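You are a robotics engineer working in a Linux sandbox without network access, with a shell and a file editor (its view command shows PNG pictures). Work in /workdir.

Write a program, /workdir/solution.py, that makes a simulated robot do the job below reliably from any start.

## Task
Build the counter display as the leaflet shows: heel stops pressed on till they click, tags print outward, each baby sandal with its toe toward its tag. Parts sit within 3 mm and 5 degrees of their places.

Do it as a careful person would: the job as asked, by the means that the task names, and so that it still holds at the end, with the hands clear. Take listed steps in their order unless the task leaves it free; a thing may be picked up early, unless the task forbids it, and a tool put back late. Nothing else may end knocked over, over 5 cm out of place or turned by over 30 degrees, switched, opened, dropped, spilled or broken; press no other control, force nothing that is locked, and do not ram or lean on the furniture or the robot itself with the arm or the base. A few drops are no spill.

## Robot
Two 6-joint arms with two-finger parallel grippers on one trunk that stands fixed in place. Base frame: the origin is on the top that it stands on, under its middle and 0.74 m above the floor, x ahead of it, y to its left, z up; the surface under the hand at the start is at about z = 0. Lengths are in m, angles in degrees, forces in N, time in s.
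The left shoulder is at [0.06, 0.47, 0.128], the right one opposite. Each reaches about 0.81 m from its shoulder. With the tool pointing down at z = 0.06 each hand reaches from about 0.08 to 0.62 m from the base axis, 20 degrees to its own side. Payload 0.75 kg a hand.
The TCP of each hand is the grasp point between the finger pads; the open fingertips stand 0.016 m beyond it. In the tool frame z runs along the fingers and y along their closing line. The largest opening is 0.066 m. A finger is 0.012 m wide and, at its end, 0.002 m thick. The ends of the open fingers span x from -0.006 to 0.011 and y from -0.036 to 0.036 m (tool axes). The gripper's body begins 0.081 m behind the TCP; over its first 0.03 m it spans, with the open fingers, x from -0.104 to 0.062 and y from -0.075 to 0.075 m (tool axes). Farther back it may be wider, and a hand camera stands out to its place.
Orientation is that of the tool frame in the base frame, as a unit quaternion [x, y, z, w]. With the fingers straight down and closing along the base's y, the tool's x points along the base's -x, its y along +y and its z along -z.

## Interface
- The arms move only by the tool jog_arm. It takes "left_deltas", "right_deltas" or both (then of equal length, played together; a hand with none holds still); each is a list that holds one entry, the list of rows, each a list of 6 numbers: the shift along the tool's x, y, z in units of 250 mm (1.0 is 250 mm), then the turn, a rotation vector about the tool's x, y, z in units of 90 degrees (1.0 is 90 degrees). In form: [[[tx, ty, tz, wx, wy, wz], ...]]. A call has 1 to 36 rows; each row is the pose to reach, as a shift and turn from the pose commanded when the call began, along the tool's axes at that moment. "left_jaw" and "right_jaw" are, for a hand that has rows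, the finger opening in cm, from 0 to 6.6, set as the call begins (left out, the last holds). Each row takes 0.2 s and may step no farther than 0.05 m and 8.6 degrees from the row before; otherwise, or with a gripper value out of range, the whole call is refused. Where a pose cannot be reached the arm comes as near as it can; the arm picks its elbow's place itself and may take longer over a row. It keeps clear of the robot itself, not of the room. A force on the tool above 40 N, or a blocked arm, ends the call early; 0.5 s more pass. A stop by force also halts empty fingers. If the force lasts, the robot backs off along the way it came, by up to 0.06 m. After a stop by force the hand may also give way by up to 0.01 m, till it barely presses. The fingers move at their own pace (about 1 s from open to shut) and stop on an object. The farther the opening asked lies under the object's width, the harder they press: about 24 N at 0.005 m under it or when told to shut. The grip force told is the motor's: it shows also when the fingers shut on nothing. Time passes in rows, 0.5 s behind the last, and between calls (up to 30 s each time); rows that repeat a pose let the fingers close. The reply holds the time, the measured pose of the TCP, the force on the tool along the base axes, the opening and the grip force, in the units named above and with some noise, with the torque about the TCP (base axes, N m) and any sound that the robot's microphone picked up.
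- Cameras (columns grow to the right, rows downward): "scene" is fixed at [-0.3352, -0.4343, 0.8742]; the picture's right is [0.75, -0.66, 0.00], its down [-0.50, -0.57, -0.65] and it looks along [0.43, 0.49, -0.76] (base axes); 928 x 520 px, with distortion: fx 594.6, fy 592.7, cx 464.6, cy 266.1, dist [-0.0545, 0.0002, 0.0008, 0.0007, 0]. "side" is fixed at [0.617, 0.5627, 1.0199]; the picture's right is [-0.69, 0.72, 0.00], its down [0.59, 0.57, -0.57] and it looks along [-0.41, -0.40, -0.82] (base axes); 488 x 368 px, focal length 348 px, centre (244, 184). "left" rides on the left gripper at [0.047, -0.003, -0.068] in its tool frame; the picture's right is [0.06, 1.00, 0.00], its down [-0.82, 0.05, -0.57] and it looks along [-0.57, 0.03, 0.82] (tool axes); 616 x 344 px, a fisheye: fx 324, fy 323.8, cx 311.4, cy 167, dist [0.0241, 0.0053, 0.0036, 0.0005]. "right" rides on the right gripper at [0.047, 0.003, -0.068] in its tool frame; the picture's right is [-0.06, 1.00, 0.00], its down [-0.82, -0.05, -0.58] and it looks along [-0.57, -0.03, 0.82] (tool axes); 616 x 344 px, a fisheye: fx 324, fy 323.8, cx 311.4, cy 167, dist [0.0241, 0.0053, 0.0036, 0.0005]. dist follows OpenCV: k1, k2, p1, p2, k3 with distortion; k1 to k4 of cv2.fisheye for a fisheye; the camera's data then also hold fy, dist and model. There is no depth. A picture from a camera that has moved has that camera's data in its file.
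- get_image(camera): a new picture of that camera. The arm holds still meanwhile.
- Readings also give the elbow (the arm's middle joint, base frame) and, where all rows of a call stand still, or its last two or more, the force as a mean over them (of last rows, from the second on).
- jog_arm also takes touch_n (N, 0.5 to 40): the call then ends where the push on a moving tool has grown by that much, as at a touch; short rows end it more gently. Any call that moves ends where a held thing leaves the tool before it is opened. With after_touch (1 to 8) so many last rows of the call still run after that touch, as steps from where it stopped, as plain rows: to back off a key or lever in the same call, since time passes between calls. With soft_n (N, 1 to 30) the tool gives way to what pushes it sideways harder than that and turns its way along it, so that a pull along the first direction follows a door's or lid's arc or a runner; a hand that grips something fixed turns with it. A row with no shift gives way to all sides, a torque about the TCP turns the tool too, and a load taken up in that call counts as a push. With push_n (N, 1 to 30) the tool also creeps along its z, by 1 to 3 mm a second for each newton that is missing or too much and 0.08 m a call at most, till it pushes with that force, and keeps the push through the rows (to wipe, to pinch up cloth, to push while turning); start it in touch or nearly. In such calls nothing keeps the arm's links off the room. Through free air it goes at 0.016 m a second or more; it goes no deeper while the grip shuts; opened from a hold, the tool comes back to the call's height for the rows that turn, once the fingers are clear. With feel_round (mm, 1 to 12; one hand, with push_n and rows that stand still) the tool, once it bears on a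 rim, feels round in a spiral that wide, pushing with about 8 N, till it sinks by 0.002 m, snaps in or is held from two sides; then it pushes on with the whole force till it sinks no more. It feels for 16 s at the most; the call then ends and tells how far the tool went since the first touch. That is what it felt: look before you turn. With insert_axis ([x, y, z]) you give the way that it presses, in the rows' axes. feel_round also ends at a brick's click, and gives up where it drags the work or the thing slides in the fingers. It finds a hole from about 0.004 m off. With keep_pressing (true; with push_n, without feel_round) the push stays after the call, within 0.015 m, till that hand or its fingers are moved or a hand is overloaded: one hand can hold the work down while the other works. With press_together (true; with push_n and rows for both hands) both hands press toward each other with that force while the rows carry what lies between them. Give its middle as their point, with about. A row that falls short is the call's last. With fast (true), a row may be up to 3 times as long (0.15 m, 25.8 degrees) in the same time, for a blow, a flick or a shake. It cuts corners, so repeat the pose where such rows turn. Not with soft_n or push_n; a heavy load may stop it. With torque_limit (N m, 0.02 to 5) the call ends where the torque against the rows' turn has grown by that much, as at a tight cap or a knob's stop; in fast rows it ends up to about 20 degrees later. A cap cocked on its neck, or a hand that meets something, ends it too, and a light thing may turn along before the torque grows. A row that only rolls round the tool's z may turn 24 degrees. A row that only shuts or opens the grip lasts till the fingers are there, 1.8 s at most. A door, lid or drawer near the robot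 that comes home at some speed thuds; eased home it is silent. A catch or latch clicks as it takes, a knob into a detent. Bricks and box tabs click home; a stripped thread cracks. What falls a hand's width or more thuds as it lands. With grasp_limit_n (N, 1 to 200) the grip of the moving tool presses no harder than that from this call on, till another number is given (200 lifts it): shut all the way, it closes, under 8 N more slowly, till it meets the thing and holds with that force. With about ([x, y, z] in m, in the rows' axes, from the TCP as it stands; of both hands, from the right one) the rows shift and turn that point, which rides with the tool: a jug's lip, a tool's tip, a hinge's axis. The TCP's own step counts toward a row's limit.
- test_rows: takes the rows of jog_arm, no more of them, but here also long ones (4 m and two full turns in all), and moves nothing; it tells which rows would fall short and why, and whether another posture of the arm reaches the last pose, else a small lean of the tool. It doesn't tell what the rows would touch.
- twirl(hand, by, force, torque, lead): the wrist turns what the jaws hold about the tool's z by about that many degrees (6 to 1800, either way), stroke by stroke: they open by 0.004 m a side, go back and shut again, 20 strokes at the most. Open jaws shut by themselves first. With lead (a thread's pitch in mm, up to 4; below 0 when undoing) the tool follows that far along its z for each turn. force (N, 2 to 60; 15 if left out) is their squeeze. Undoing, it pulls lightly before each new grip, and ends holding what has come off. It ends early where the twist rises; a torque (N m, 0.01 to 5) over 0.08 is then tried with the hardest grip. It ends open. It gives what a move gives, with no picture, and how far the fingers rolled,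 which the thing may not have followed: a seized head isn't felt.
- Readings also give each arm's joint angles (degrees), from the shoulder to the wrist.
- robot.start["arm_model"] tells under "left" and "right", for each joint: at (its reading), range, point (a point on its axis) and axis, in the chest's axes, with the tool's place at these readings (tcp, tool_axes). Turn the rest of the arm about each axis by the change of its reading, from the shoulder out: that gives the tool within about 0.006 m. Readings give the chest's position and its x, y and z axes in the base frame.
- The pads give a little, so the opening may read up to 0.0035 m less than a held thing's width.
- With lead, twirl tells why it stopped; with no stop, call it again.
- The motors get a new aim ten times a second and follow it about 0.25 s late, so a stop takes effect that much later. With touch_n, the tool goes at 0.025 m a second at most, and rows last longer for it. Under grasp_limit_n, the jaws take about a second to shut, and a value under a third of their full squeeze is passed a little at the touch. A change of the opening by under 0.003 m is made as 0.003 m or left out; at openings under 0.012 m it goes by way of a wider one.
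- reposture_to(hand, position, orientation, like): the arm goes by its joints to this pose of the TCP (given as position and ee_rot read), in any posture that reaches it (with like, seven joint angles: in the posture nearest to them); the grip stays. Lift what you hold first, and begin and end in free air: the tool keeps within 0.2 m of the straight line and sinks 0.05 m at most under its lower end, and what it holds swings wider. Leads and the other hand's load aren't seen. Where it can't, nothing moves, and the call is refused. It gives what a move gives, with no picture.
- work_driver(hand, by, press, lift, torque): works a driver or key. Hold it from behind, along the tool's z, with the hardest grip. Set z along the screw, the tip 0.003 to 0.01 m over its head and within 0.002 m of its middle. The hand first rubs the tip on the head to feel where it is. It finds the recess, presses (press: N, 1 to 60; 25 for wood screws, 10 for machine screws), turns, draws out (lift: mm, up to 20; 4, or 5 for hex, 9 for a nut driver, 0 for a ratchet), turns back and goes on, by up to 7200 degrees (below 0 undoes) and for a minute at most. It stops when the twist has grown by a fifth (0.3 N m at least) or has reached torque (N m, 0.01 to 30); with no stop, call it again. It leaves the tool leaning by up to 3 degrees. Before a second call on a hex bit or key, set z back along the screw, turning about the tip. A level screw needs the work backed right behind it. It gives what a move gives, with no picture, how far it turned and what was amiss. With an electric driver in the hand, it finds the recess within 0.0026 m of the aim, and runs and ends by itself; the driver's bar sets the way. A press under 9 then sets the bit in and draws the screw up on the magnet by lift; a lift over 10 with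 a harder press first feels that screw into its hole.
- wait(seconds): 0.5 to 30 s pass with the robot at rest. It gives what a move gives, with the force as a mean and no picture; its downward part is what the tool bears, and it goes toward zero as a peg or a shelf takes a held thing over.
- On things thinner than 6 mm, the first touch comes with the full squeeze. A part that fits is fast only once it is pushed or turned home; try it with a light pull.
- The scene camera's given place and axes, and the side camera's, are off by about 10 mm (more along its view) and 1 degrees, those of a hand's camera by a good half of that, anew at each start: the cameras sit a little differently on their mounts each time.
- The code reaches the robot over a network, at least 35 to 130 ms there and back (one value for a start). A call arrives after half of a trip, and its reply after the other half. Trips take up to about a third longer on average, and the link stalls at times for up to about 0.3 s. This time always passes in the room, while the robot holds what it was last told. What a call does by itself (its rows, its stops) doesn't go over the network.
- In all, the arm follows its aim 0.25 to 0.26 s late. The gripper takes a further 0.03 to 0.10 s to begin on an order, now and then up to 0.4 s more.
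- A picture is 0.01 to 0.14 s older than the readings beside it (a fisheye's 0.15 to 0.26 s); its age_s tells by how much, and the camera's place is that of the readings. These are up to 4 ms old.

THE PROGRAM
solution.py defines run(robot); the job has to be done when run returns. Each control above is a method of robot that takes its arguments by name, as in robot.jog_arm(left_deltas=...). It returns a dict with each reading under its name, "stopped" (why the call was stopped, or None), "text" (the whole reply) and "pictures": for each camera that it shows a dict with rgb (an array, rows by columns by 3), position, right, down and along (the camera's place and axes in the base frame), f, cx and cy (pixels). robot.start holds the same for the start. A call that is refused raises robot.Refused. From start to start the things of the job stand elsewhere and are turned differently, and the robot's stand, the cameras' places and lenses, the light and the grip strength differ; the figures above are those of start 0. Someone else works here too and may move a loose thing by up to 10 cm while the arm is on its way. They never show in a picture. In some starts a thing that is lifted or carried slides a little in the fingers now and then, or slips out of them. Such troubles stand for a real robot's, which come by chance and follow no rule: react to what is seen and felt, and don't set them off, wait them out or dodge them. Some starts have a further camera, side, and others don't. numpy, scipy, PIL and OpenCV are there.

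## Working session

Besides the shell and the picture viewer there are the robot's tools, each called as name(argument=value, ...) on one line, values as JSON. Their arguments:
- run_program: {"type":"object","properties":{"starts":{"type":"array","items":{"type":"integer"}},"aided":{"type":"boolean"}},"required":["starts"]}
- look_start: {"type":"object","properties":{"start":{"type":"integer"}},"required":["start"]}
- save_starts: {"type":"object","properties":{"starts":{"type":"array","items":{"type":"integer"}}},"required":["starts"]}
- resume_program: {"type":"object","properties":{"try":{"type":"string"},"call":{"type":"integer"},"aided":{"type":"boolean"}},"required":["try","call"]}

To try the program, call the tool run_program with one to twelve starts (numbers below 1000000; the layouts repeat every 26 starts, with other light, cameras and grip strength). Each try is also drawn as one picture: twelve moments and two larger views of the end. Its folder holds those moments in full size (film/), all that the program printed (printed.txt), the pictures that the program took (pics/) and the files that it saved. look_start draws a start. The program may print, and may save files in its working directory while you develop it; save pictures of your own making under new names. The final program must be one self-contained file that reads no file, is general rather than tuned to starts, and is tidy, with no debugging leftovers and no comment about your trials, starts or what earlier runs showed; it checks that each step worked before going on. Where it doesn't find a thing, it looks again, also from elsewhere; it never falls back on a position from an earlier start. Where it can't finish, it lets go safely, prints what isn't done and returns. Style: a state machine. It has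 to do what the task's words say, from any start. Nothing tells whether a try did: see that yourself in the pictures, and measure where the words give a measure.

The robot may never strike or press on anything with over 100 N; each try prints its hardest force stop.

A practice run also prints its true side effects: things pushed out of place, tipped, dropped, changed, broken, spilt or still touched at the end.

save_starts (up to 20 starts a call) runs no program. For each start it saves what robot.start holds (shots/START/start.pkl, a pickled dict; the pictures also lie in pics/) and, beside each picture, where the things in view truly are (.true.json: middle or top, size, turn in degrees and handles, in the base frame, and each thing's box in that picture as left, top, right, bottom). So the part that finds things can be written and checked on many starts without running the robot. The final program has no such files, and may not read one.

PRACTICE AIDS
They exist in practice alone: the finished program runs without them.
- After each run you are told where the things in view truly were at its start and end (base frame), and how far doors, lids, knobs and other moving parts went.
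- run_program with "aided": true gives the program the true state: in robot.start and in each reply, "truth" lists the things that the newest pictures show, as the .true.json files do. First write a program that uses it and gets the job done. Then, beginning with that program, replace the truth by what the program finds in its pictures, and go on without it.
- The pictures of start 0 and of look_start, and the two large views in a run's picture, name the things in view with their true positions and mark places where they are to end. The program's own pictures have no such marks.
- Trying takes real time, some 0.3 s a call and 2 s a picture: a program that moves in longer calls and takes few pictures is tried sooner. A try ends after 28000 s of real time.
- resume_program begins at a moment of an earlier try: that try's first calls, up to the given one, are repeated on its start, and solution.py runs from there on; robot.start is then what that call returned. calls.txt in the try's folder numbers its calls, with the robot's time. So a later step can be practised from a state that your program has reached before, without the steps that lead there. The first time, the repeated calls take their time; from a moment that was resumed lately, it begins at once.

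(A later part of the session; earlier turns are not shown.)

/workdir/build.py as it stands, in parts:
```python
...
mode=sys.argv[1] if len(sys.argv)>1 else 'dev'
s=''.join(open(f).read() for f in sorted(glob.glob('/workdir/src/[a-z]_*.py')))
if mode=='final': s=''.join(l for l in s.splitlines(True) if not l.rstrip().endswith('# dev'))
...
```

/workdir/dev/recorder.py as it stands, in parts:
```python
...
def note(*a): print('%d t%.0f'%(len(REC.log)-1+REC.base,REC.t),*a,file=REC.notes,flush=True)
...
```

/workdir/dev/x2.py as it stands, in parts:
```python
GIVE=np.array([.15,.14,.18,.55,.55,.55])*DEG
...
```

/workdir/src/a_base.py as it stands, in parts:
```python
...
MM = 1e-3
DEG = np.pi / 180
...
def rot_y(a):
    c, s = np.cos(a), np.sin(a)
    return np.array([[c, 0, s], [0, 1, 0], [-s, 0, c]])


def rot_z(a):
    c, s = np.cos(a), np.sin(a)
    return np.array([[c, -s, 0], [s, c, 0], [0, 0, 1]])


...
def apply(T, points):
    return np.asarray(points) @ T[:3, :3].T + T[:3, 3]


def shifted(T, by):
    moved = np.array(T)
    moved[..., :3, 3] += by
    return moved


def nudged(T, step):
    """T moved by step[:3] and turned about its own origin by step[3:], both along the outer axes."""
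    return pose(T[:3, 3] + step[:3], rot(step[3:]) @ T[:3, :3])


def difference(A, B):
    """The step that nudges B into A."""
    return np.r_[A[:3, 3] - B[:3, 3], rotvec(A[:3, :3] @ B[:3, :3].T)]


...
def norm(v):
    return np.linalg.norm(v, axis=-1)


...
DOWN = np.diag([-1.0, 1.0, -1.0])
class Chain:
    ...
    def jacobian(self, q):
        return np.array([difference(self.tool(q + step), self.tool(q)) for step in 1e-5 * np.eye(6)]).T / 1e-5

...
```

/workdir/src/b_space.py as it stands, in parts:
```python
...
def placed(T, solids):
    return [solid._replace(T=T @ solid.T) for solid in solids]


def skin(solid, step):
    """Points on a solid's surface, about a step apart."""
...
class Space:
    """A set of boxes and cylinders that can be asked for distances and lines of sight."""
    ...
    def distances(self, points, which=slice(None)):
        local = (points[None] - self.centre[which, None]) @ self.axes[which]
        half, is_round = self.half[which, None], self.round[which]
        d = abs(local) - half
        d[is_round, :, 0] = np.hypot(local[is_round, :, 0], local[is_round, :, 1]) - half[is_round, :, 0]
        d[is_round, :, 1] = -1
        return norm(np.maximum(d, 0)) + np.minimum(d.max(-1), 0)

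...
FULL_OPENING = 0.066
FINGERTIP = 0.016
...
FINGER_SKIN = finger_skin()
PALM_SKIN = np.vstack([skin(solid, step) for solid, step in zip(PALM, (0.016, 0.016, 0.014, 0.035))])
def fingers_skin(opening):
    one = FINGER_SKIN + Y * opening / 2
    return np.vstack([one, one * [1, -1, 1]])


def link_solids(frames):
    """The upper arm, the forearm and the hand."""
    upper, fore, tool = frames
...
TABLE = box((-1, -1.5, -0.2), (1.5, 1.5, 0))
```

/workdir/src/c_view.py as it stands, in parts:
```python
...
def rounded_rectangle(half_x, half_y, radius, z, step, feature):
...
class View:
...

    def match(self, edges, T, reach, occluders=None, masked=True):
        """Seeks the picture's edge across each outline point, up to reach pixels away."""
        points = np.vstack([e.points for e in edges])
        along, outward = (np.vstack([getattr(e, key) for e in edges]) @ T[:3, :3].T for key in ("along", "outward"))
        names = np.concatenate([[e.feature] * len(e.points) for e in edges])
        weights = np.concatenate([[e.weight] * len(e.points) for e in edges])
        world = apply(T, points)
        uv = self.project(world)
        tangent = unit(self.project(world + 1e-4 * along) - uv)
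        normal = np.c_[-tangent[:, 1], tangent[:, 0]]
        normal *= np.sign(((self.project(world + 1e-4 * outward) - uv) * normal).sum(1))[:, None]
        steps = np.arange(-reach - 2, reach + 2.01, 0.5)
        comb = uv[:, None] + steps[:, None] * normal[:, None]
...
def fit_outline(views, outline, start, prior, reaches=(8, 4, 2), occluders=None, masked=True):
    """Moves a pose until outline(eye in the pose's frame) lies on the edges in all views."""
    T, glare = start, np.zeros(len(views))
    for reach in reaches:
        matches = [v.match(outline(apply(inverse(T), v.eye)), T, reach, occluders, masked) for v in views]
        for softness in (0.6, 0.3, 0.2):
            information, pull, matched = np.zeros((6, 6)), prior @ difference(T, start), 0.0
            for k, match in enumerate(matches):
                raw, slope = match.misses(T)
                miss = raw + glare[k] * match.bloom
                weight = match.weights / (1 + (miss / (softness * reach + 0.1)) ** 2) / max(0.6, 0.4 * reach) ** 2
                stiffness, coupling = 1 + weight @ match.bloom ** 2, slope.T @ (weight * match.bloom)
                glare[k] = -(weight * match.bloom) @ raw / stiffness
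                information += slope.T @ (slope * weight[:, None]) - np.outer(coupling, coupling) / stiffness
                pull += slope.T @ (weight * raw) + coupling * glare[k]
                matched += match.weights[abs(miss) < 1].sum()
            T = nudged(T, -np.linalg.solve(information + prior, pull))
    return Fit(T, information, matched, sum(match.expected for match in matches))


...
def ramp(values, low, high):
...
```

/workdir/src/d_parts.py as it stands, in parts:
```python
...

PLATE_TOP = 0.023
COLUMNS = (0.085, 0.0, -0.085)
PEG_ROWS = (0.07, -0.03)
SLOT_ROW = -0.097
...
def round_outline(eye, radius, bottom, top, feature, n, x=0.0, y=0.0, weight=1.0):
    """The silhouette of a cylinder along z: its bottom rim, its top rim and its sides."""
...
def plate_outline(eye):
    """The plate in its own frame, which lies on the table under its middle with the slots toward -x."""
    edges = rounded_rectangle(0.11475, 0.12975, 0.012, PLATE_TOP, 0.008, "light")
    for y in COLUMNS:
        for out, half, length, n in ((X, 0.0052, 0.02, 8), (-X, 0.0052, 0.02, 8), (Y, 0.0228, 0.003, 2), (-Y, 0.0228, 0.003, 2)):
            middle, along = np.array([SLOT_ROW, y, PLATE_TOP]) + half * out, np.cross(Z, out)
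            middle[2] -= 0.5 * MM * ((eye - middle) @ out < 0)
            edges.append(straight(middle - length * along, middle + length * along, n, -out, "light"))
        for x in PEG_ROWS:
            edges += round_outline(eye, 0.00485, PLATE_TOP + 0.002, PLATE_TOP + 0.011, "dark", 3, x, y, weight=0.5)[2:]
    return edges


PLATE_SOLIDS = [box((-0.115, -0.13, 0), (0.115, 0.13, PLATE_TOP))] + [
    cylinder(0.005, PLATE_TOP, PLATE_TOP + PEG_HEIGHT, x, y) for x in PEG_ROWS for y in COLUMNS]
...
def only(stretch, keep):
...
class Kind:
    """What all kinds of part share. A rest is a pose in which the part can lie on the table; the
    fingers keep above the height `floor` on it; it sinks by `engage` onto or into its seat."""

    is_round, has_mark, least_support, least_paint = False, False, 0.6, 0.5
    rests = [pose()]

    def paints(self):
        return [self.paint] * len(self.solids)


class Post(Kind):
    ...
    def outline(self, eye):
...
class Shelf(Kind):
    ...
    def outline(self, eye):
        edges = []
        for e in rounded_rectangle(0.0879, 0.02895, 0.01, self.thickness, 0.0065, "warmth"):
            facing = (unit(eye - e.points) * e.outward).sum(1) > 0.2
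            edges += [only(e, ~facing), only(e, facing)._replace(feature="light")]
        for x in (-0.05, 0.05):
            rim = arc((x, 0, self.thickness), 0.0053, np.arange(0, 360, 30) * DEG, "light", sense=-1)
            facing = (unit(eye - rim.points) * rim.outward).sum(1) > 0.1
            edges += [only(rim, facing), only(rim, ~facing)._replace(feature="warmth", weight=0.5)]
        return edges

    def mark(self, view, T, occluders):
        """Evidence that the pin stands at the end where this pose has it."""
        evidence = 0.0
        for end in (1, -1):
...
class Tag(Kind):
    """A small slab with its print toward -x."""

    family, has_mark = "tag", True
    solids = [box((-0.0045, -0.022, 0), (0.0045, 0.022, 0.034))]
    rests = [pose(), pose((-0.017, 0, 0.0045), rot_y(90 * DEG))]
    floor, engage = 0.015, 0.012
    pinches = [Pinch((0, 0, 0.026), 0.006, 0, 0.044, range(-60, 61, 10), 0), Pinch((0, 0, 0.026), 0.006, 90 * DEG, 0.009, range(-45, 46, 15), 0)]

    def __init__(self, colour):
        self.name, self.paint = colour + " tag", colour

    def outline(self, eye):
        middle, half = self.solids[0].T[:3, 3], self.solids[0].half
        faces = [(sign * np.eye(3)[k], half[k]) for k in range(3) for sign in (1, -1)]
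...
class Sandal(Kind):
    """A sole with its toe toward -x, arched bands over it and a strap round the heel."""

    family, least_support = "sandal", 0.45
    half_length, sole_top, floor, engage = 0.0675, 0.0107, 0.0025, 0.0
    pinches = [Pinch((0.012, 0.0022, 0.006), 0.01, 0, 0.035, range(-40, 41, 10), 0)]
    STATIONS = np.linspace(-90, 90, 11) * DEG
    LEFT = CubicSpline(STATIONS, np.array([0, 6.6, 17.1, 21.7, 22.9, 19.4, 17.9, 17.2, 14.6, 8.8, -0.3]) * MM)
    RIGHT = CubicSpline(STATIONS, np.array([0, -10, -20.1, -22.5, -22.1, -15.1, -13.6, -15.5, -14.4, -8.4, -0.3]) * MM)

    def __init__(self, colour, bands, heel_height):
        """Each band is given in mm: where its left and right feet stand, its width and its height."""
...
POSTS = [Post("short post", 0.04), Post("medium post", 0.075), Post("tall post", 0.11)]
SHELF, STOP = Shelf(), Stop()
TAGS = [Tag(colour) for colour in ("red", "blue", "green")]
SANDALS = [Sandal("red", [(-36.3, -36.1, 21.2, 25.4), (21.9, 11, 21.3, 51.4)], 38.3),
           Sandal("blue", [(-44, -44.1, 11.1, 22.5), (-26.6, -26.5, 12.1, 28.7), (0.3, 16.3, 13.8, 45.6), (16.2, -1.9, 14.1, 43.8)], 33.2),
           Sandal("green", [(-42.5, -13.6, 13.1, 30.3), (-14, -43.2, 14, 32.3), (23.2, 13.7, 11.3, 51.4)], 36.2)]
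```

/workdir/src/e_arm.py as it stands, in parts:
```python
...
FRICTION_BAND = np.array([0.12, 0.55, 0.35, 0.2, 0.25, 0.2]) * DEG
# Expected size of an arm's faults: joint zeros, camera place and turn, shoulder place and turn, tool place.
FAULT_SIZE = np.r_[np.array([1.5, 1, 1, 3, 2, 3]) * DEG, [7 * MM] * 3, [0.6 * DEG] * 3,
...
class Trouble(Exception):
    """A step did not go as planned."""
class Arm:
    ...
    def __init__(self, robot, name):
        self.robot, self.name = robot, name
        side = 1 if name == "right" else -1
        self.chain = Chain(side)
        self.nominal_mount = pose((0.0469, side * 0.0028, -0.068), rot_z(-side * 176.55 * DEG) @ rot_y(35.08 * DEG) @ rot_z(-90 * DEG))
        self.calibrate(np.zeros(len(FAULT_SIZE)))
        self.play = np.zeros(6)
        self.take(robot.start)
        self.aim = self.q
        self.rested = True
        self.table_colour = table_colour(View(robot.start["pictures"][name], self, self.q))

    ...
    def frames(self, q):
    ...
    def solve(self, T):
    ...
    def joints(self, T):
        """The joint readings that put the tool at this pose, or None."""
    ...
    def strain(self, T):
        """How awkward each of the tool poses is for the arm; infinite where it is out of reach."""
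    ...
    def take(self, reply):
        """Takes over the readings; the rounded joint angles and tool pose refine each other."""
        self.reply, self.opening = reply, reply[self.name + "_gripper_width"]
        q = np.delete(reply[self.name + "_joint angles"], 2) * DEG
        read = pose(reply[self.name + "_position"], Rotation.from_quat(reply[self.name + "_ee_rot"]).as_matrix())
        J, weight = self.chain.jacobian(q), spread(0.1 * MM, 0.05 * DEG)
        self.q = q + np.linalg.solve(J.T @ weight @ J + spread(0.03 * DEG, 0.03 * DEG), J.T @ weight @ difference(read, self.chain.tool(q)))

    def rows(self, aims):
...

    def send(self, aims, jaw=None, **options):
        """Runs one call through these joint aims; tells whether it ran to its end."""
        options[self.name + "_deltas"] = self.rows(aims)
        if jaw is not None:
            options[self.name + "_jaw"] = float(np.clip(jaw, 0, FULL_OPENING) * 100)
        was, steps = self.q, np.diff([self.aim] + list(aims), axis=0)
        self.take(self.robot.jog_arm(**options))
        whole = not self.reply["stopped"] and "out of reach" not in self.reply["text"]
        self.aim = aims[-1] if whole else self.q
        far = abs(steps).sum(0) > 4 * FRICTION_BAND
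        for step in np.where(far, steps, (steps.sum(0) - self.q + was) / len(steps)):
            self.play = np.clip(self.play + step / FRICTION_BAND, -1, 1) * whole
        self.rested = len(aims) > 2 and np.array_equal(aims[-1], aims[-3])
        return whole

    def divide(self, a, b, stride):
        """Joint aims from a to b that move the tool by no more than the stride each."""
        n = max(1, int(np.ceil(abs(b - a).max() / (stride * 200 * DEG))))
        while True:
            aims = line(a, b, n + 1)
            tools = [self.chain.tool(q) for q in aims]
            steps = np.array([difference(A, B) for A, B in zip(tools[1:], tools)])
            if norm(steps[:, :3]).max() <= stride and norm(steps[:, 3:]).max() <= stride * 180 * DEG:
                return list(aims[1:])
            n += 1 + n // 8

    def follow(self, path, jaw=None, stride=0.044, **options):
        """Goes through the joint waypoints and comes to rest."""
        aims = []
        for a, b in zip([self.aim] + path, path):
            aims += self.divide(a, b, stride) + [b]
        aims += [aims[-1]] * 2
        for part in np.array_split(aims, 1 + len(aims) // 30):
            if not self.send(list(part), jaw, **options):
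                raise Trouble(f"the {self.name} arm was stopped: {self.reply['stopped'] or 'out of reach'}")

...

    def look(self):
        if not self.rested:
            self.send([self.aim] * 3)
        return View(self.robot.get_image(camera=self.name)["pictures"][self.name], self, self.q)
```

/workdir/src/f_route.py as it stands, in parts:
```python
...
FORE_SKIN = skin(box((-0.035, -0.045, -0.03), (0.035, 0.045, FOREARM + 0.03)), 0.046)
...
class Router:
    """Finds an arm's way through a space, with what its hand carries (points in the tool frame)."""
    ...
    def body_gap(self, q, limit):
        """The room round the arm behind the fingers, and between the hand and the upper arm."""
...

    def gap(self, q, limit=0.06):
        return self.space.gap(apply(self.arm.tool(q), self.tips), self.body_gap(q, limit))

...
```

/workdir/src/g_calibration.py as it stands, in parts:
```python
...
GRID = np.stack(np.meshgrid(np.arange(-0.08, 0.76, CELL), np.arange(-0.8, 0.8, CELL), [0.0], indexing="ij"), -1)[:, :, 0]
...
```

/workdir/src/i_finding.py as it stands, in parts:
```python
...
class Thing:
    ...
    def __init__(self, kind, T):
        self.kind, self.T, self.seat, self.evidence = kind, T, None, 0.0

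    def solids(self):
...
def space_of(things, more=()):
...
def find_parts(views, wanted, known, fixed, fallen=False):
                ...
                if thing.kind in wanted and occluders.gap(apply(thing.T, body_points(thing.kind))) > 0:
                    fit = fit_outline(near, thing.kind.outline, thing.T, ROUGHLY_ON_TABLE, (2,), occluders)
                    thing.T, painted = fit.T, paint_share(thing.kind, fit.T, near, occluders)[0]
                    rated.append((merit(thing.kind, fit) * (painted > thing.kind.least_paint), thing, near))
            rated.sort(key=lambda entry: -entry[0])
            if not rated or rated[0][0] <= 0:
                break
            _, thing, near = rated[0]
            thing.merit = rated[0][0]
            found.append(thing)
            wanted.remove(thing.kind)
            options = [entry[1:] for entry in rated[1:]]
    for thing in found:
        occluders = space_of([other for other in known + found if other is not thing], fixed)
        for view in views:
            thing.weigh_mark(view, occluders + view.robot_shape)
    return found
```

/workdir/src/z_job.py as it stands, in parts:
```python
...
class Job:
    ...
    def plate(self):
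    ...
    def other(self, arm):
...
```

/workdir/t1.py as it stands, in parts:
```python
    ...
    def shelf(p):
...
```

View /workdir/v/a.png

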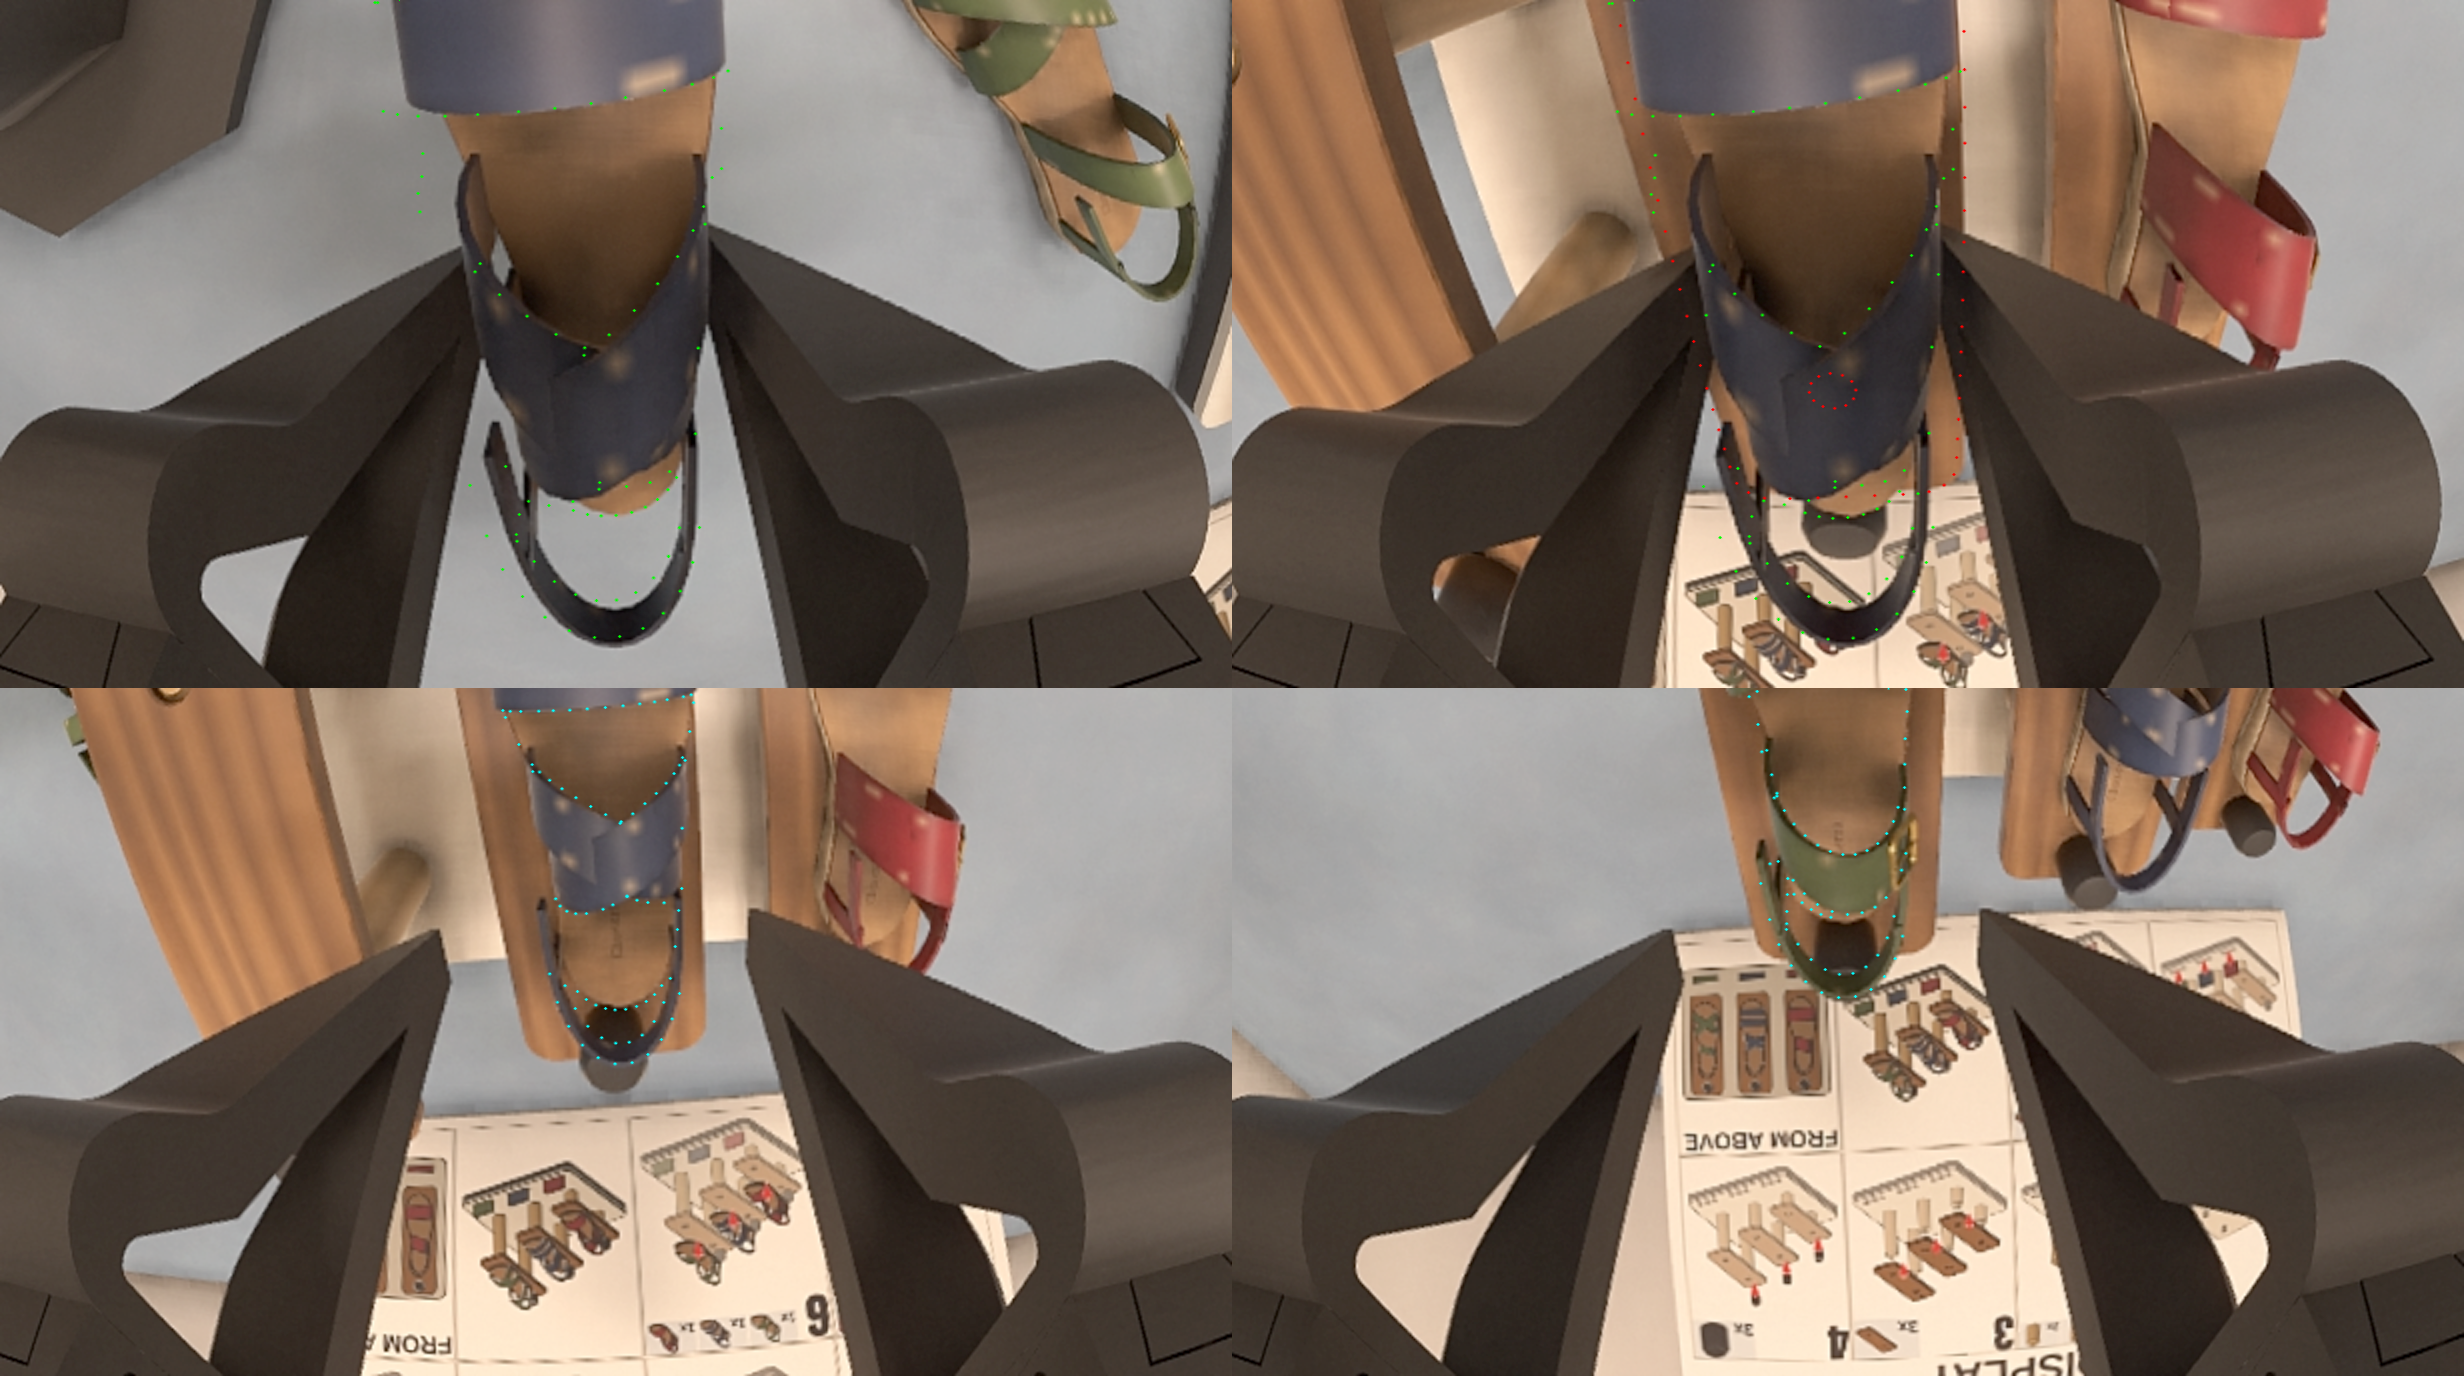

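```bash
cd /workdir && cp -r src src_012 && python3 - <<'E'
import re
def sub(f,a,b,n=1):
    s=open('src/'+f).read();assert s.count(a)>=1,(f,a);open('src/'+f,'w').write(s.replace(a,b) if n==0 else s.replace(a,b,n))
# plate and parts
sub('d_parts.py','PLATE_TOP = 0.023','PLATE_TOP = 0.024')
sub('d_parts.py','rounded_rectangle(0.11475, 0.12975, 0.012, PLATE_TOP, 0.008, "light")','rounded_rectangle(0.11475, 0.12975, 0.012, PLATE_TOP - 0.0006, 0.008, "light")')
sub('d_parts.py','np.array([SLOT_ROW, y, PLATE_TOP]) + half','np.array([SLOT_ROW, y, PLATE_TOP - 0.0006]) + half')
sub('d_parts.py','floor, engage = 0.015, 0.012','floor, engage = 0.012, 0.008')
sub('d_parts.py','''    fingers keep above the height `floor` on it; it sinks by `engage` onto or into its seat."""

    is_round, has_mark, least_support, least_paint = False, False, 0.6, 0.5
    rests = [pose()]
''','''    fingers keep above the height `floor` on it; it sinks by `engage` onto or into its seat. It may
    shift and turn by `play` between the pads; its outline is good to `roughness`."""

    is_round, has_mark, least_support, least_paint = False, False, 0.6, 0.5
    play, roughness, rests = (0.7 * MM, 0.7 * DEG), 0.0, [pose()]
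''')
sub('d_parts.py','family, least_support = "sandal", 0.45','family, least_support, play, roughness = "sandal", 0.45, (2.5 * MM, 3 * DEG), 0.7 * MM')
sub('d_parts.py','''only(rim, ~facing)._replace(feature="warmth", weight=0.5)]
        return edges
''','''only(rim, ~facing)._replace(feature="warmth", weight=0.5)]
        return edges

    def outline_with_pin(self, eye):
        return self.outline(eye) + round_outline(eye, 0.0029, self.thickness + MM, self.pin_top - 0.0005, "coolness", 4, self.pin)[1:]
''')
sub('c_view.py','''    "tint":''','''    "coolness": lambda f, view: -f("warmth"),
    "tint":''')
sub('c_view.py','''occluders=None, masked=True):
    """Moves a pose until outline(eye in the pose's frame) lies on the edges in all views."""
    T, glare = start, np.zeros(len(views))
    for reach in reaches:
''','''occluders=None, masked=True, roughness=0.0):
    """Moves a pose until outline(eye in the pose's frame) lies on the edges in all views."""
    T, glare = start, np.zeros(len(views))
    tolerance = max(1.0, *(roughness * view.focal[0] / norm(start[:3, 3] - view.eye) for view in views))
    for reach in np.maximum(reaches, round(2 * tolerance)):
''')
sub('c_view.py','abs(miss) < 1]','abs(miss) < tolerance]')
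# arm
s=open('src/e_arm.py').read()
s=s.replace('''# Expected size''','''GIVE = np.array([0.2, 0.19, 0.24, 0.7, 0.7, 0.7]) * DEG  # how far each joint yields to one newton metre
SHOULDER = np.eye(6)[1]
# Expected size''')
s=s.replace('''        self.play = np.zeros(6)
''','''        self.play, self.sag, self.clicks = np.zeros(6), np.zeros(6), 0
''')
s=s.replace('''        q = np.delete(reply''','''        self.bearing, self.squeeze = reply[self.name + "_force"][2], reply[self.name + "_finger_force"]
        self.clicks += any(text.startswith("heard") and ("snap" in text or "click" in text) for text in reply["text"].splitlines())
        q = np.delete(reply''')
a=s.index('    def send(');b=s.index('    def divide(')
s=s[:a]+'''    def send(self, aims, jaw=None):
        """Runs one call through these joint aims."""
        order = {self.name + "_deltas": self.rows(aims)}
        if jaw is not None:
            order[self.name + "_jaw"] = float(np.clip(jaw, 0, FULL_OPENING) * 100)
        was, steps = self.q, np.diff([self.aim] + list(aims), axis=0)
        self.take(self.robot.jog_arm(**order))
        if self.reply["stopped"] or "out of reach" in self.reply["text"]:
            self.aim, self.play, self.rested = self.q, np.zeros(6), False
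            raise Trouble(f"the {self.name} arm was stopped: {self.reply['stopped'] or 'out of reach'}")
        far = abs(steps).sum(0) > 4 * FRICTION_BAND
        for step in np.where(far, steps, (steps.sum(0) - self.q + was) / len(steps)):
            self.play = np.clip(self.play + step / FRICTION_BAND, -1, 1)
        self.aim, self.rested = aims[-1], len(aims) > 2 and np.array_equal(aims[-1], aims[-3])

'''+s[b:]
a=s.index('    def follow(');b=s.index('    def look(')
s=s[:a]+'''    def follow(self, path, jaw=None, stride=0.044):
        """Goes through the joint waypoints and comes to rest."""
        aims = []
        for a, b in zip([self.aim] + path, path):
            aims += self.divide(a, b, stride) + [b]
        aims += [aims[-1]] * 2
        for part in np.array_split(aims, 1 + len(aims) // 30):
            self.send(list(part), jaw)

    def glide(self, T, step=0.015, touching=False):
        """Moves the tool straight to a pose, aiming beyond it by the friction and by the sag last seen in free air."""
        start = self.tool()
        way = difference(T, start)
        count = int(max(norm(way[:3]) / step, norm(way[3:]) / (5 * DEG))) + 1
        path = [self.joints(nudged(start, way * share)) for share in np.arange(1, count + 1) / count]
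        if any(q is None for q in path):
            raise Trouble(f"the {self.name} arm cannot reach that far")
        if not touching:
            self.sag = self.aim - self.q - self.play * FRICTION_BAND
        moves = abs(path[-1] - self.q) > 0.5 * FRICTION_BAND.min()
        play = np.where(moves, 0.25 * self.play + 0.75 * np.sign(path[-1] - self.q), self.play)
        aims = [q + self.sag + play * FRICTION_BAND for q in path]
        self.send(self.divide(self.aim, aims[0], 0.04) + aims[1:] + aims[-1:] * 2)

    def rise(self, height):
        """Lifts the tool straight off what it touches, by as much of this height as it reaches."""
        heights = [h for h in np.linspace(0, height, 9) if self.joints(shifted(self.tool(), Z * h)) is not None]
        self.glide(shifted(self.tool(), Z * max(heights, default=0.0)), touching=True)

    def line_up(self, T, point, tolerance):
        """Brings the tool to where a dip of the shoulder alone takes a point of it to its place under the pose T.

        The joints stick and slip, so each try ends a little off; the shoulder moves the hand almost straight down."""
        goal, target = self.joints(T), apply(T, point)
        if goal is None:
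            raise Trouble(f"the {self.name} arm cannot reach that far")
        arc = (apply(self.tool(goal + 0.01 * SHOULDER), point) - target) / 0.01
        self.glide(shifted(T, Z * 0.016))
        self.glide(self.tool(goal + SHOULDER * 0.008 / arc[2]))
        for k in range(8):
            miss = apply(self.tool(self.q + SHOULDER * (goal - self.q)), point) - target
            note("   miss", (miss - arc * miss[2] / arc[2])[:2] / MM, "h %.1f" % ((apply(self.tool(), point) - target)[2] / MM), (self.q - goal) / DEG * 10)  # dev
            if norm(miss - arc * miss[2] / arc[2]) < tolerance * (1 + k / 8):
                break
            self.glide(self.tool(goal + SHOULDER * min(self.q[1] - goal[1], 0.004 / arc[2])))

    def sink(self, point, level):
        """Dips by the shoulder until a point of the tool is at this height or something bears it; tells how much is left."""
        for _ in range(5):
            left = apply(self.tool(), point)[2] - level
            if left < 0 or self.bearing > 7:
                break
            turn = max(left + MM, 2.5 * MM) / -self.chain.jacobian(self.q)[2, 1] + (1 - self.play[1]) * FRICTION_BAND[1]
            self.send([self.aim + SHOULDER * turn * share for share in (0.4, 0.7, 1.0, 1.0, 1.0)])
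            self.play[1] = 1.0
            note("   sink %.1f -> %.1f" % (left / MM, (apply(self.tool(), point)[2] - level) / MM), self.reply[self.name + "_force"])  # dev
        return apply(self.tool(), point)[2] - level

    def bear_down(self, point, force):
        """Adds about this force, straight down, to what a point of the tool presses with."""
        lever = self.tool()[:3, :3] @ point
        torques = self.chain.jacobian(self.q).T @ np.r_[-Z, np.cross(Z, lever)] * force
        self.send([self.aim + GIVE * torques] * 4)

    def set_jaw(self, opening):
        self.send([self.aim] * 3, opening)

'''+s[b:]
open('src/e_arm.py','w').write(s)
E
cat > src/j_planning.py <<'E'
# ---------------------------------------------------------------- planning grips and moves

PAD_MIDDLE = 0.0025
HOVER = 0.025
RELAY_COST = 5.0
TURNS = np.array([pose(turn=rot_z(angle * DEG)) for angle in range(0, 360, 15)])
TIP_SKIN = FINGER_SKIN[FINGER_SKIN[:, 2] > -0.01] * [1, 0, 1]

# A grip is the tool's pose in the part's frame. A berth is where an arm holds a part with it at the start
# or end of a move, with the opening that the fingers have room for and how far they go straight up.
# A brace is the other hand's pose while it holds the seat down, and the outside of its arm there.
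Grip = namedtuple("Grip", "T width cost")
Berth = namedtuple("Berth", "arm grip part opening rise brace cost")
Brace = namedtuple("Brace", "arm T points cost")
Move = namedtuple("Move", "thing pick place seat cost")


class Seat:
    """A place in the display, given on the plate or on the part in another seat."""

    def __init__(self, kind, column, place, base=None):
        self.kind, self.column, self.place, self.base, self.thing = kind, column, pose(place), base, None
        self.name = f"{kind.name} in the {('left', 'middle', 'right')[column]} column"

    def pose(self, plate):
        return (plate if self.base is None else self.base.pose(plate)) @ self.place


def leaflet_steps():
    """The seats, step by step as the leaflet has them."""
    posts = [Seat(POSTS[c], c, (x, y, PLATE_TOP)) for c, y in enumerate(COLUMNS) for x in PEG_ROWS]
    shelves = [Seat(SHELF, c, (np.mean(PEG_ROWS), y, PLATE_TOP + POSTS[c].length)) for c, y in enumerate(COLUMNS)]
    stops = [Seat(STOP, c, (SHELF.pin, 0, SHELF.thickness), shelf) for c, shelf in enumerate(shelves)]
    tags = [Seat(TAGS[c], c, (SLOT_ROW, y, PLATE_TOP - Tag.engage)) for c, y in enumerate(COLUMNS)]
    sandals = [Seat(SANDALS[c], c, (-0.008, 0, SHELF.thickness), shelf) for c, shelf in enumerate(shelves)]
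    return [posts, shelves, stops, tags, sandals]


def is_upright(T):
    return T[2, 2] > 0.9


def part_skin(kind, step=0.012):
    return np.vstack([skin(solid, step) for solid in kind.solids])


def lowest_tip(T):
    """The point of the closed fingertips that touches a level surface first, in the tool frame."""
    slope = np.clip(-T[2, 0] / 0.05, -1, 1)
    return np.array([0.003 + 0.005 * slope, -0.002 * np.sign(T[2, 1]), FINGERTIP])


def tip_on(point, T):
    """The tool, turned as at T, with its closed fingertips on a point."""
    return shifted(T, point - apply(T, lowest_tip(T)))


def grips(kind, T):
    """The grips that suit a part lying at this pose, with the fingertips clear of what it rests on."""
    ground, result = apply(T, part_skin(kind))[:, 2].min(), []
    flips = (0,) if kind.is_round else (0, np.pi)
    rolls = (0, np.pi) if kind.is_round and not is_upright(T) else (0,)
    for pinch, flip, roll in itertools.product(kind.pinches, flips, rolls):
        for tilt in pinch.tilts:
            G = pose(pinch.point, rot_z(pinch.turn + roll) @ rot_y(tilt * DEG) @ DOWN @ rot_z(flip)) @ pose((-PAD_MIDDLE, 0, -pinch.depth))
            W = T @ G
            if W[2, 2] < -0.45 and abs(W[2, 1]) < 0.2:
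                back = max(0, (kind.floor - apply(G, TIP_SKIN)[:, 2].min()) / -G[2, 2], (ground + 1.5 * MM - apply(W, TIP_SKIN)[:, 2].min()) / -W[2, 2])
                if pinch.depth + back < 0.02:
                    result.append(Grip(G @ pose(-Z * back), pinch.width, pinch.cost + (tilt / 35) ** 2))
    return result


class Planner:
    """Plans how one part gets to a seat: at once, or by way of a free spot on the table."""

    def __init__(self, arms, thing, others, fixed, plate, ahead=()):
        """fixed maps each arm to the solids that it must keep clear of, apart from the parts and the plate.
        ahead are the parts as they will stand in the display by the time that this one is needed."""
        self.arms, self.thing, self.kind, self.fixed, self.plate = arms, thing, thing.kind, fixed, plate
        self.present, self.others = others, others + list(ahead)
        self.grips = [grip._replace(cost=grip.cost + 3 * sum(np.allclose(grip.T, T, atol=0.002) for T in thing.failed_grips))
                      for grip in grips(self.kind, thing.T)]
        self.skin = part_skin(self.kind)
        self.braces = cache(self.find_braces)

    def spaces(self, arm, T):
        """What the fingers and what the rest of the arm must avoid, by a part at this pose."""
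        under = apply(T, self.skin)
        under = under[under[:, 2] < under[:, 2].min() + 2 * MM]
        groups = [other.solids() for other in (self.present if T is self.thing.T else self.others)] + [placed(self.plate, PLATE_SOLIDS)]
        beside_it = [solids for solids in groups if under[0, 2] < 0.005 or Space(solids).gap(under) > 2 * MM]
        return Space(sum(beside_it, self.fixed[arm])), Space(sum(groups, self.fixed[arm] + [TABLE]))

    def rise(self, grip, T, picking):
        if not picking:
            return self.kind.engage + HOVER
        return apply(T, self.skin)[:, 2].max() - apply(T @ grip.T, FINGER_SKIN)[:, 2].min() + HOVER

    def strains(self, arm, grip, poses, rise):
        tools = poses @ grip.T
        return np.maximum(arm.strain(tools), arm.strain(shifted(tools, Z * (rise + 0.012))))

    def find_braces(self, arm, seat):
        """The ways, best first, in which this arm's closed fingertips can bear on the front of a seat's shelf."""
        point = apply(seat.base.pose(self.plate), (-0.036, 0, SHELF.thickness))
        tilts, tools = zip(*[(tilt, tip_on(point, pose(turn=rot_z(bearing * DEG) @ rot_y(tilt * DEG) @ DOWN @ rot_z(roll * DEG))))
                             for tilt in range(15, 61, 15) for bearing in range(0, 360, 20) for roll in range(0, 360, 45)])
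        tools = np.array(tools)
        costs = np.maximum(arm.strain(tools), arm.strain(shifted(tools, Z * (HOVER + 0.012)))) + (np.array(tilts) / 45) ** 2
        space = space_of(self.others, self.fixed[arm] + placed(self.plate, PLATE_SOLIDS) + [TABLE])
        router, found = Router(arm, space, 0.0), []
        for k in np.argsort(costs)[:np.isfinite(costs).sum()]:
            q, above = arm.solve(tools[k]), arm.solve(shifted(tools[k], Z * HOVER))
            room = router.body_gap(q, 0.03)
            if room > 0.008 and router.gap(above) > 0.016 and space.gap(apply(tools[k], fingers_skin(0.0)) + Z * 0.006) > 0.003:
                points = np.vstack([router.outside(q), router.outside(above)])
                found.append(Brace(arm, tools[k], points, costs[k] + 4 * ramp(room, 0.025, 0.0) ** 2))
        return sorted(found, key=lambda brace: brace.cost)

    def brace_beside(self, arm, tools, seat):
        """The best brace by the other arm that leaves room for this one at these poses, or None."""
        own, best = Space(sum((link_solids(arm.frames(arm.solve(tool))) for tool in tools), [])), None
        for brace in self.braces(self.arms[arm is self.arms[0]], seat):
            if best is not None and brace.cost >= best.cost:
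                break
            gap = own.gap(brace.points, 0.05)
            cost = brace.cost + 4 * ramp(gap, 0.05, 0.015) ** 2
            if gap > 0.02 and (best is None or cost < best.cost):
                best = brace._replace(cost=cost)
        return best

    def berth(self, arm, grip, poses, picking, spaces, seat=None):
        """The best of these poses of the part for the grip, or None."""
        rise, best = self.rise(grip, poses[0], picking), None
        strains = self.strains(arm, grip, poses, rise)
        for k in np.argsort(strains):
            if strains[k] >= (np.inf if best is None else best.cost):
                break
            tools = [shifted(poses[k] @ grip.T, Z * height) for height in (0, rise / 2, rise)]
            body, brace = Router(arm, spaces[1], 0.0), None
            room = min(body.body_gap(arm.solve(tool), 0.03) for tool in tools)
            if room > 0.005 and seat is not None and seat.kind is STOP:
                brace = self.brace_beside(arm, tools[::2], seat)
                room *= brace is not None
            for slack in (0.007, 0.004, 0.0022) if room > 0.005 else ():
                opening = min(FULL_OPENING, grip.width + 2 * slack)
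                gap = spaces[0].gap(np.vstack([apply(tool, fingers_skin(opening)) for tool in tools]), 0.012)
                cost = strains[k] + 4 * ramp(room, 0.025, 0.0) ** 2 + 5 * ramp(gap, 0.01, 0.0) ** 3 + 4 * ramp(slack, 0.007, 0.001) ** 2
                cost += 0.0 if brace is None else brace.cost / 2 + grip.cost
                if gap > 0.5 * MM and (best is None or cost < best.cost):
                    best = Berth(arm, grip, poses[k], opening, rise, brace, cost)
        return best

    def turned(self, T):
        return T @ TURNS if self.kind.is_round and is_upright(T) else T[None]

    def berths(self, grips, seat=None):
        """For every arm and grip, a bound on the cost and a function that gives the berth: at a seat, or where the part lies."""
        T, picking, table = self.thing.T if seat is None else seat.pose(self.plate), seat is None, {}
        poses = self.turned(T)
        for arm in self.arms:
            spaces = self.spaces(arm, T)
            for k, grip in enumerate(grips):
                bound = self.strains(arm, grip, poses, self.rise(grip, T, picking)).min()
                if bound < np.inf:
                    table[arm, k] = bound + grip.cost / 2, cache(partial(self.berth, arm, grip, poses, picking, spaces, seat))
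        return table

    def direct(self, seat, limit=np.inf):
        picks, places, best = self.berths(self.grips), self.berths(self.grips, seat), None
        for key in sorted((key for key in picks if key in places), key=lambda key: picks[key][0] + places[key][0]):
            if picks[key][0] + places[key][0] >= limit:
                break
            pick = picks[key][1]()
            place = pick and places[key][1]()
            if place and pick.cost + place.cost + pick.grip.cost < limit:
                limit = pick.cost + place.cost + pick.grip.cost
                best = Move(self.thing, pick, place, seat, limit)
        return best

    def best_berths(self, count, seat=None):
        found = []
        for bound, berth in sorted(self.berths(self.grips if seat is None else grips(self.kind, pose()), seat).values(), key=lambda entry: entry[0]):
            if len(found) >= count and bound > found[count - 1].cost + found[count - 1].grip.cost / 2:
                break
            found = sorted(filter(None, found + [berth()]), key=lambda b: b.cost + b.grip.cost / 2)
        return found[:count]

    def spots(self):
        """Upright poses of the part on the free table, and a cost for their nearness to other things."""
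        space = space_of(self.others, self.fixed[self.arms[0]] + placed(self.plate, PLATE_SOLIDS))
        cells = GRID[::3, ::3].reshape(-1, 3)
        cells = cells[(cells[:, 0] > 0.04) & (cells[:, 0] < 0.6) & (abs(cells[:, 1]) < 0.55)]
        free = np.minimum(space.distances(cells + Z * 0.008).min(0), space.distances(cells + Z * 0.07).min(0))
        lookup = cKDTree(cells)
        poses = np.array([pose(cell) for cell in cells[free > 0.03]])
        if not self.kind.is_round:
            poses = (poses[:, None] @ TURNS).reshape(-1, 4, 4)
        foot = np.unique(np.round(part_skin(self.kind, 0.03) * [1, 1, 0], 3), axis=0)
        apart, nearest = lookup.query(foot @ poses[:, :3, :3].transpose(0, 2, 1) + poses[:, None, :3, 3])
        room = (free[nearest] - apart).min(1)
        return poses[room > 0.012], 3 * ramp(room[room > 0.012], 0.04, 0.005) ** 2

    def relay(self, seat, limit=np.inf, picks=None):
        """A move to a spot from which the part can then be brought to the seat."""
        picks = picks or self.best_berths(5)
        places = self.best_berths(4, seat) if picks else []
        if not places:
            return None
        spots, crowding = self.spots()
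        turns = TURNS[::2] if self.kind.is_round else TURNS[:1]

        def bounds(berth, picking):
            strains = self.strains(berth.arm, berth.grip, spots[:, None] @ turns, self.rise(berth.grip, pose(), picking))
            return strains.min(1) + berth.cost + berth.grip.cost / 2
        downs, ups = np.array([bounds(b, False) for b in picks]), np.array([bounds(b, True) for b in places])
        totals = downs[:, None] + ups[None] + crowding + RELAY_COST
        best, tries = None, 0
        while totals.min() < limit and tries < (150 if best is None else 25):
            i, j, k = np.unravel_index(np.argmin(totals), totals.shape)
            pick, place, tries = picks[i], places[j], tries + 1
            totals[i, j, (norm(spots[:, :3, 3] - spots[k, :3, 3]) < 0.02) & (spots[:, :3, 0] @ spots[k, :3, 0] > 0.9)] = np.inf
            totals[:, :, k] += 0.3
            down = self.berth(pick.arm, pick.grip, self.turned(spots[k]), False, self.spaces(pick.arm, spots[k]))
            up = down and self.berth(place.arm, place.grip, self.turned(spots[k]), True, self.spaces(place.arm, spots[k]))
            cost = up and sum(b.cost + b.grip.cost / 4 for b in (pick, down, up, place)) + crowding[k] + RELAY_COST
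            if up and cost < limit:
                best, limit = Move(self.thing, pick, down, None, cost), cost
        return best

    def onward(self, held, seat, aside):
        """A move for the part as it now lies in the fingers: to the seat if that suits, or else onto the table."""
        T = seat.pose(self.plate)
        if not aside and apply(held.grip.T, TIP_SKIN)[:, 2].min() > self.kind.floor - 2.5 * MM:
            place = self.berth(held.arm, held.grip, self.turned(T), False, self.spaces(held.arm, T), seat)
            if place is not None:
                return Move(self.thing, held, place, seat, place.cost)
        return self.relay(seat, picks=[held])


E
python3 - <<'E'
def sub(f,a,b):
    s=open('/workdir/src/'+f).read();assert s.count(a)==1,(f,a);open('/workdir/src/'+f,'w').write(s.replace(a,b))
sub('f_route.py','''    def gap(self, q, limit=0.06):''','''    def outside(self, q):
        """Points on the hand and the forearm."""
        _, fore, tool = self.arm.frames(q)
        return np.vstack([apply(tool, self.tips[::3]), apply(tool, PALM_SKIN), apply(fore, FORE_SKIN)])

    def gap(self, q, limit=0.06):''')
sub('i_finding.py','self.kind, self.T, self.seat, self.evidence = kind, T, None, 0.0','self.kind, self.T, self.seat, self.evidence, self.failed_grips = kind, T, None, 0.0, []')
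sub('i_finding.py','            thing.merit = rated[0][0]\n','')
E
cat t4.py
```

```text
exec(open('lib.py').read())
KINDS={k.name:k for k in POSTS+[SHELF,STOP]+TAGS+SANDALS}
def tilt(b): return round(np.degrees(np.arccos(-(b.part@b.grip.T)[2,2])))
for run in (SURVEYS if len(sys.argv)<2 else sys.argv[1:]):
    log,extra,_=load(run);arms=[Arm(Fake(log[0][2]),n) for n in('left','right')]
    for a in arms:
        if len(extra['faults'][a.name])==21: a.calibrate(extra['faults'][a.name])
    things=[Thing(KINDS[n],T) for n,T in pickle.load(open(f'runs/{run}/found.pkl','rb'))];P=extra['plate']
    room=Room();room.back,room.left,room.right=P[0,3]+.44,P[1,3]+.73,P[1,3]-.73;room.leaflet=extra.get('leaflet')
    if room.leaflet is None: room.leaflet=P@pose((.328,0,0))
    fixed={a:room.solids()+TRUNK+link_solids(o.frames(o.joints(perch(o,12*DEG,.28,.28)))) for a,o in zip(arms,arms[::-1])}
    out=[];t0=time.time()
    for step in leaflet_steps():
        for seat in step:
            for rep in range(3):
                pl=[Planner(arms,t,[o for o in things if o is not t],fixed,P) for t in things if t.kind is seat.kind and t.seat is None]
                best=None
                for p in pl: best=p.direct(seat,best.cost if best else np.inf) or best
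                if best is None or best.cost>RELAY_COST+2:
                    for p in pl: best=p.relay(seat,best.cost if best else np.inf) or best
                if best is None: out.append('FAIL '+seat.name);t=pl[0].thing;t.T=seat.pose(P);t.seat=seat;seat.thing=t;break
                out.append('%s%s:%s%d(%.0f+%.0f)'%('' if best.seat else '~',seat.kind.family[:2],best.pick.arm.name[0],tilt(best.pick),best.pick.cost,best.place.cost))
                best.thing.T=best.place.part
                if best.seat: best.thing.seat=seat;seat.thing=best.thing;break
    print(run,show(P)[:14],'%.0fs'%(time.time()-t0),' '.join(out))
```

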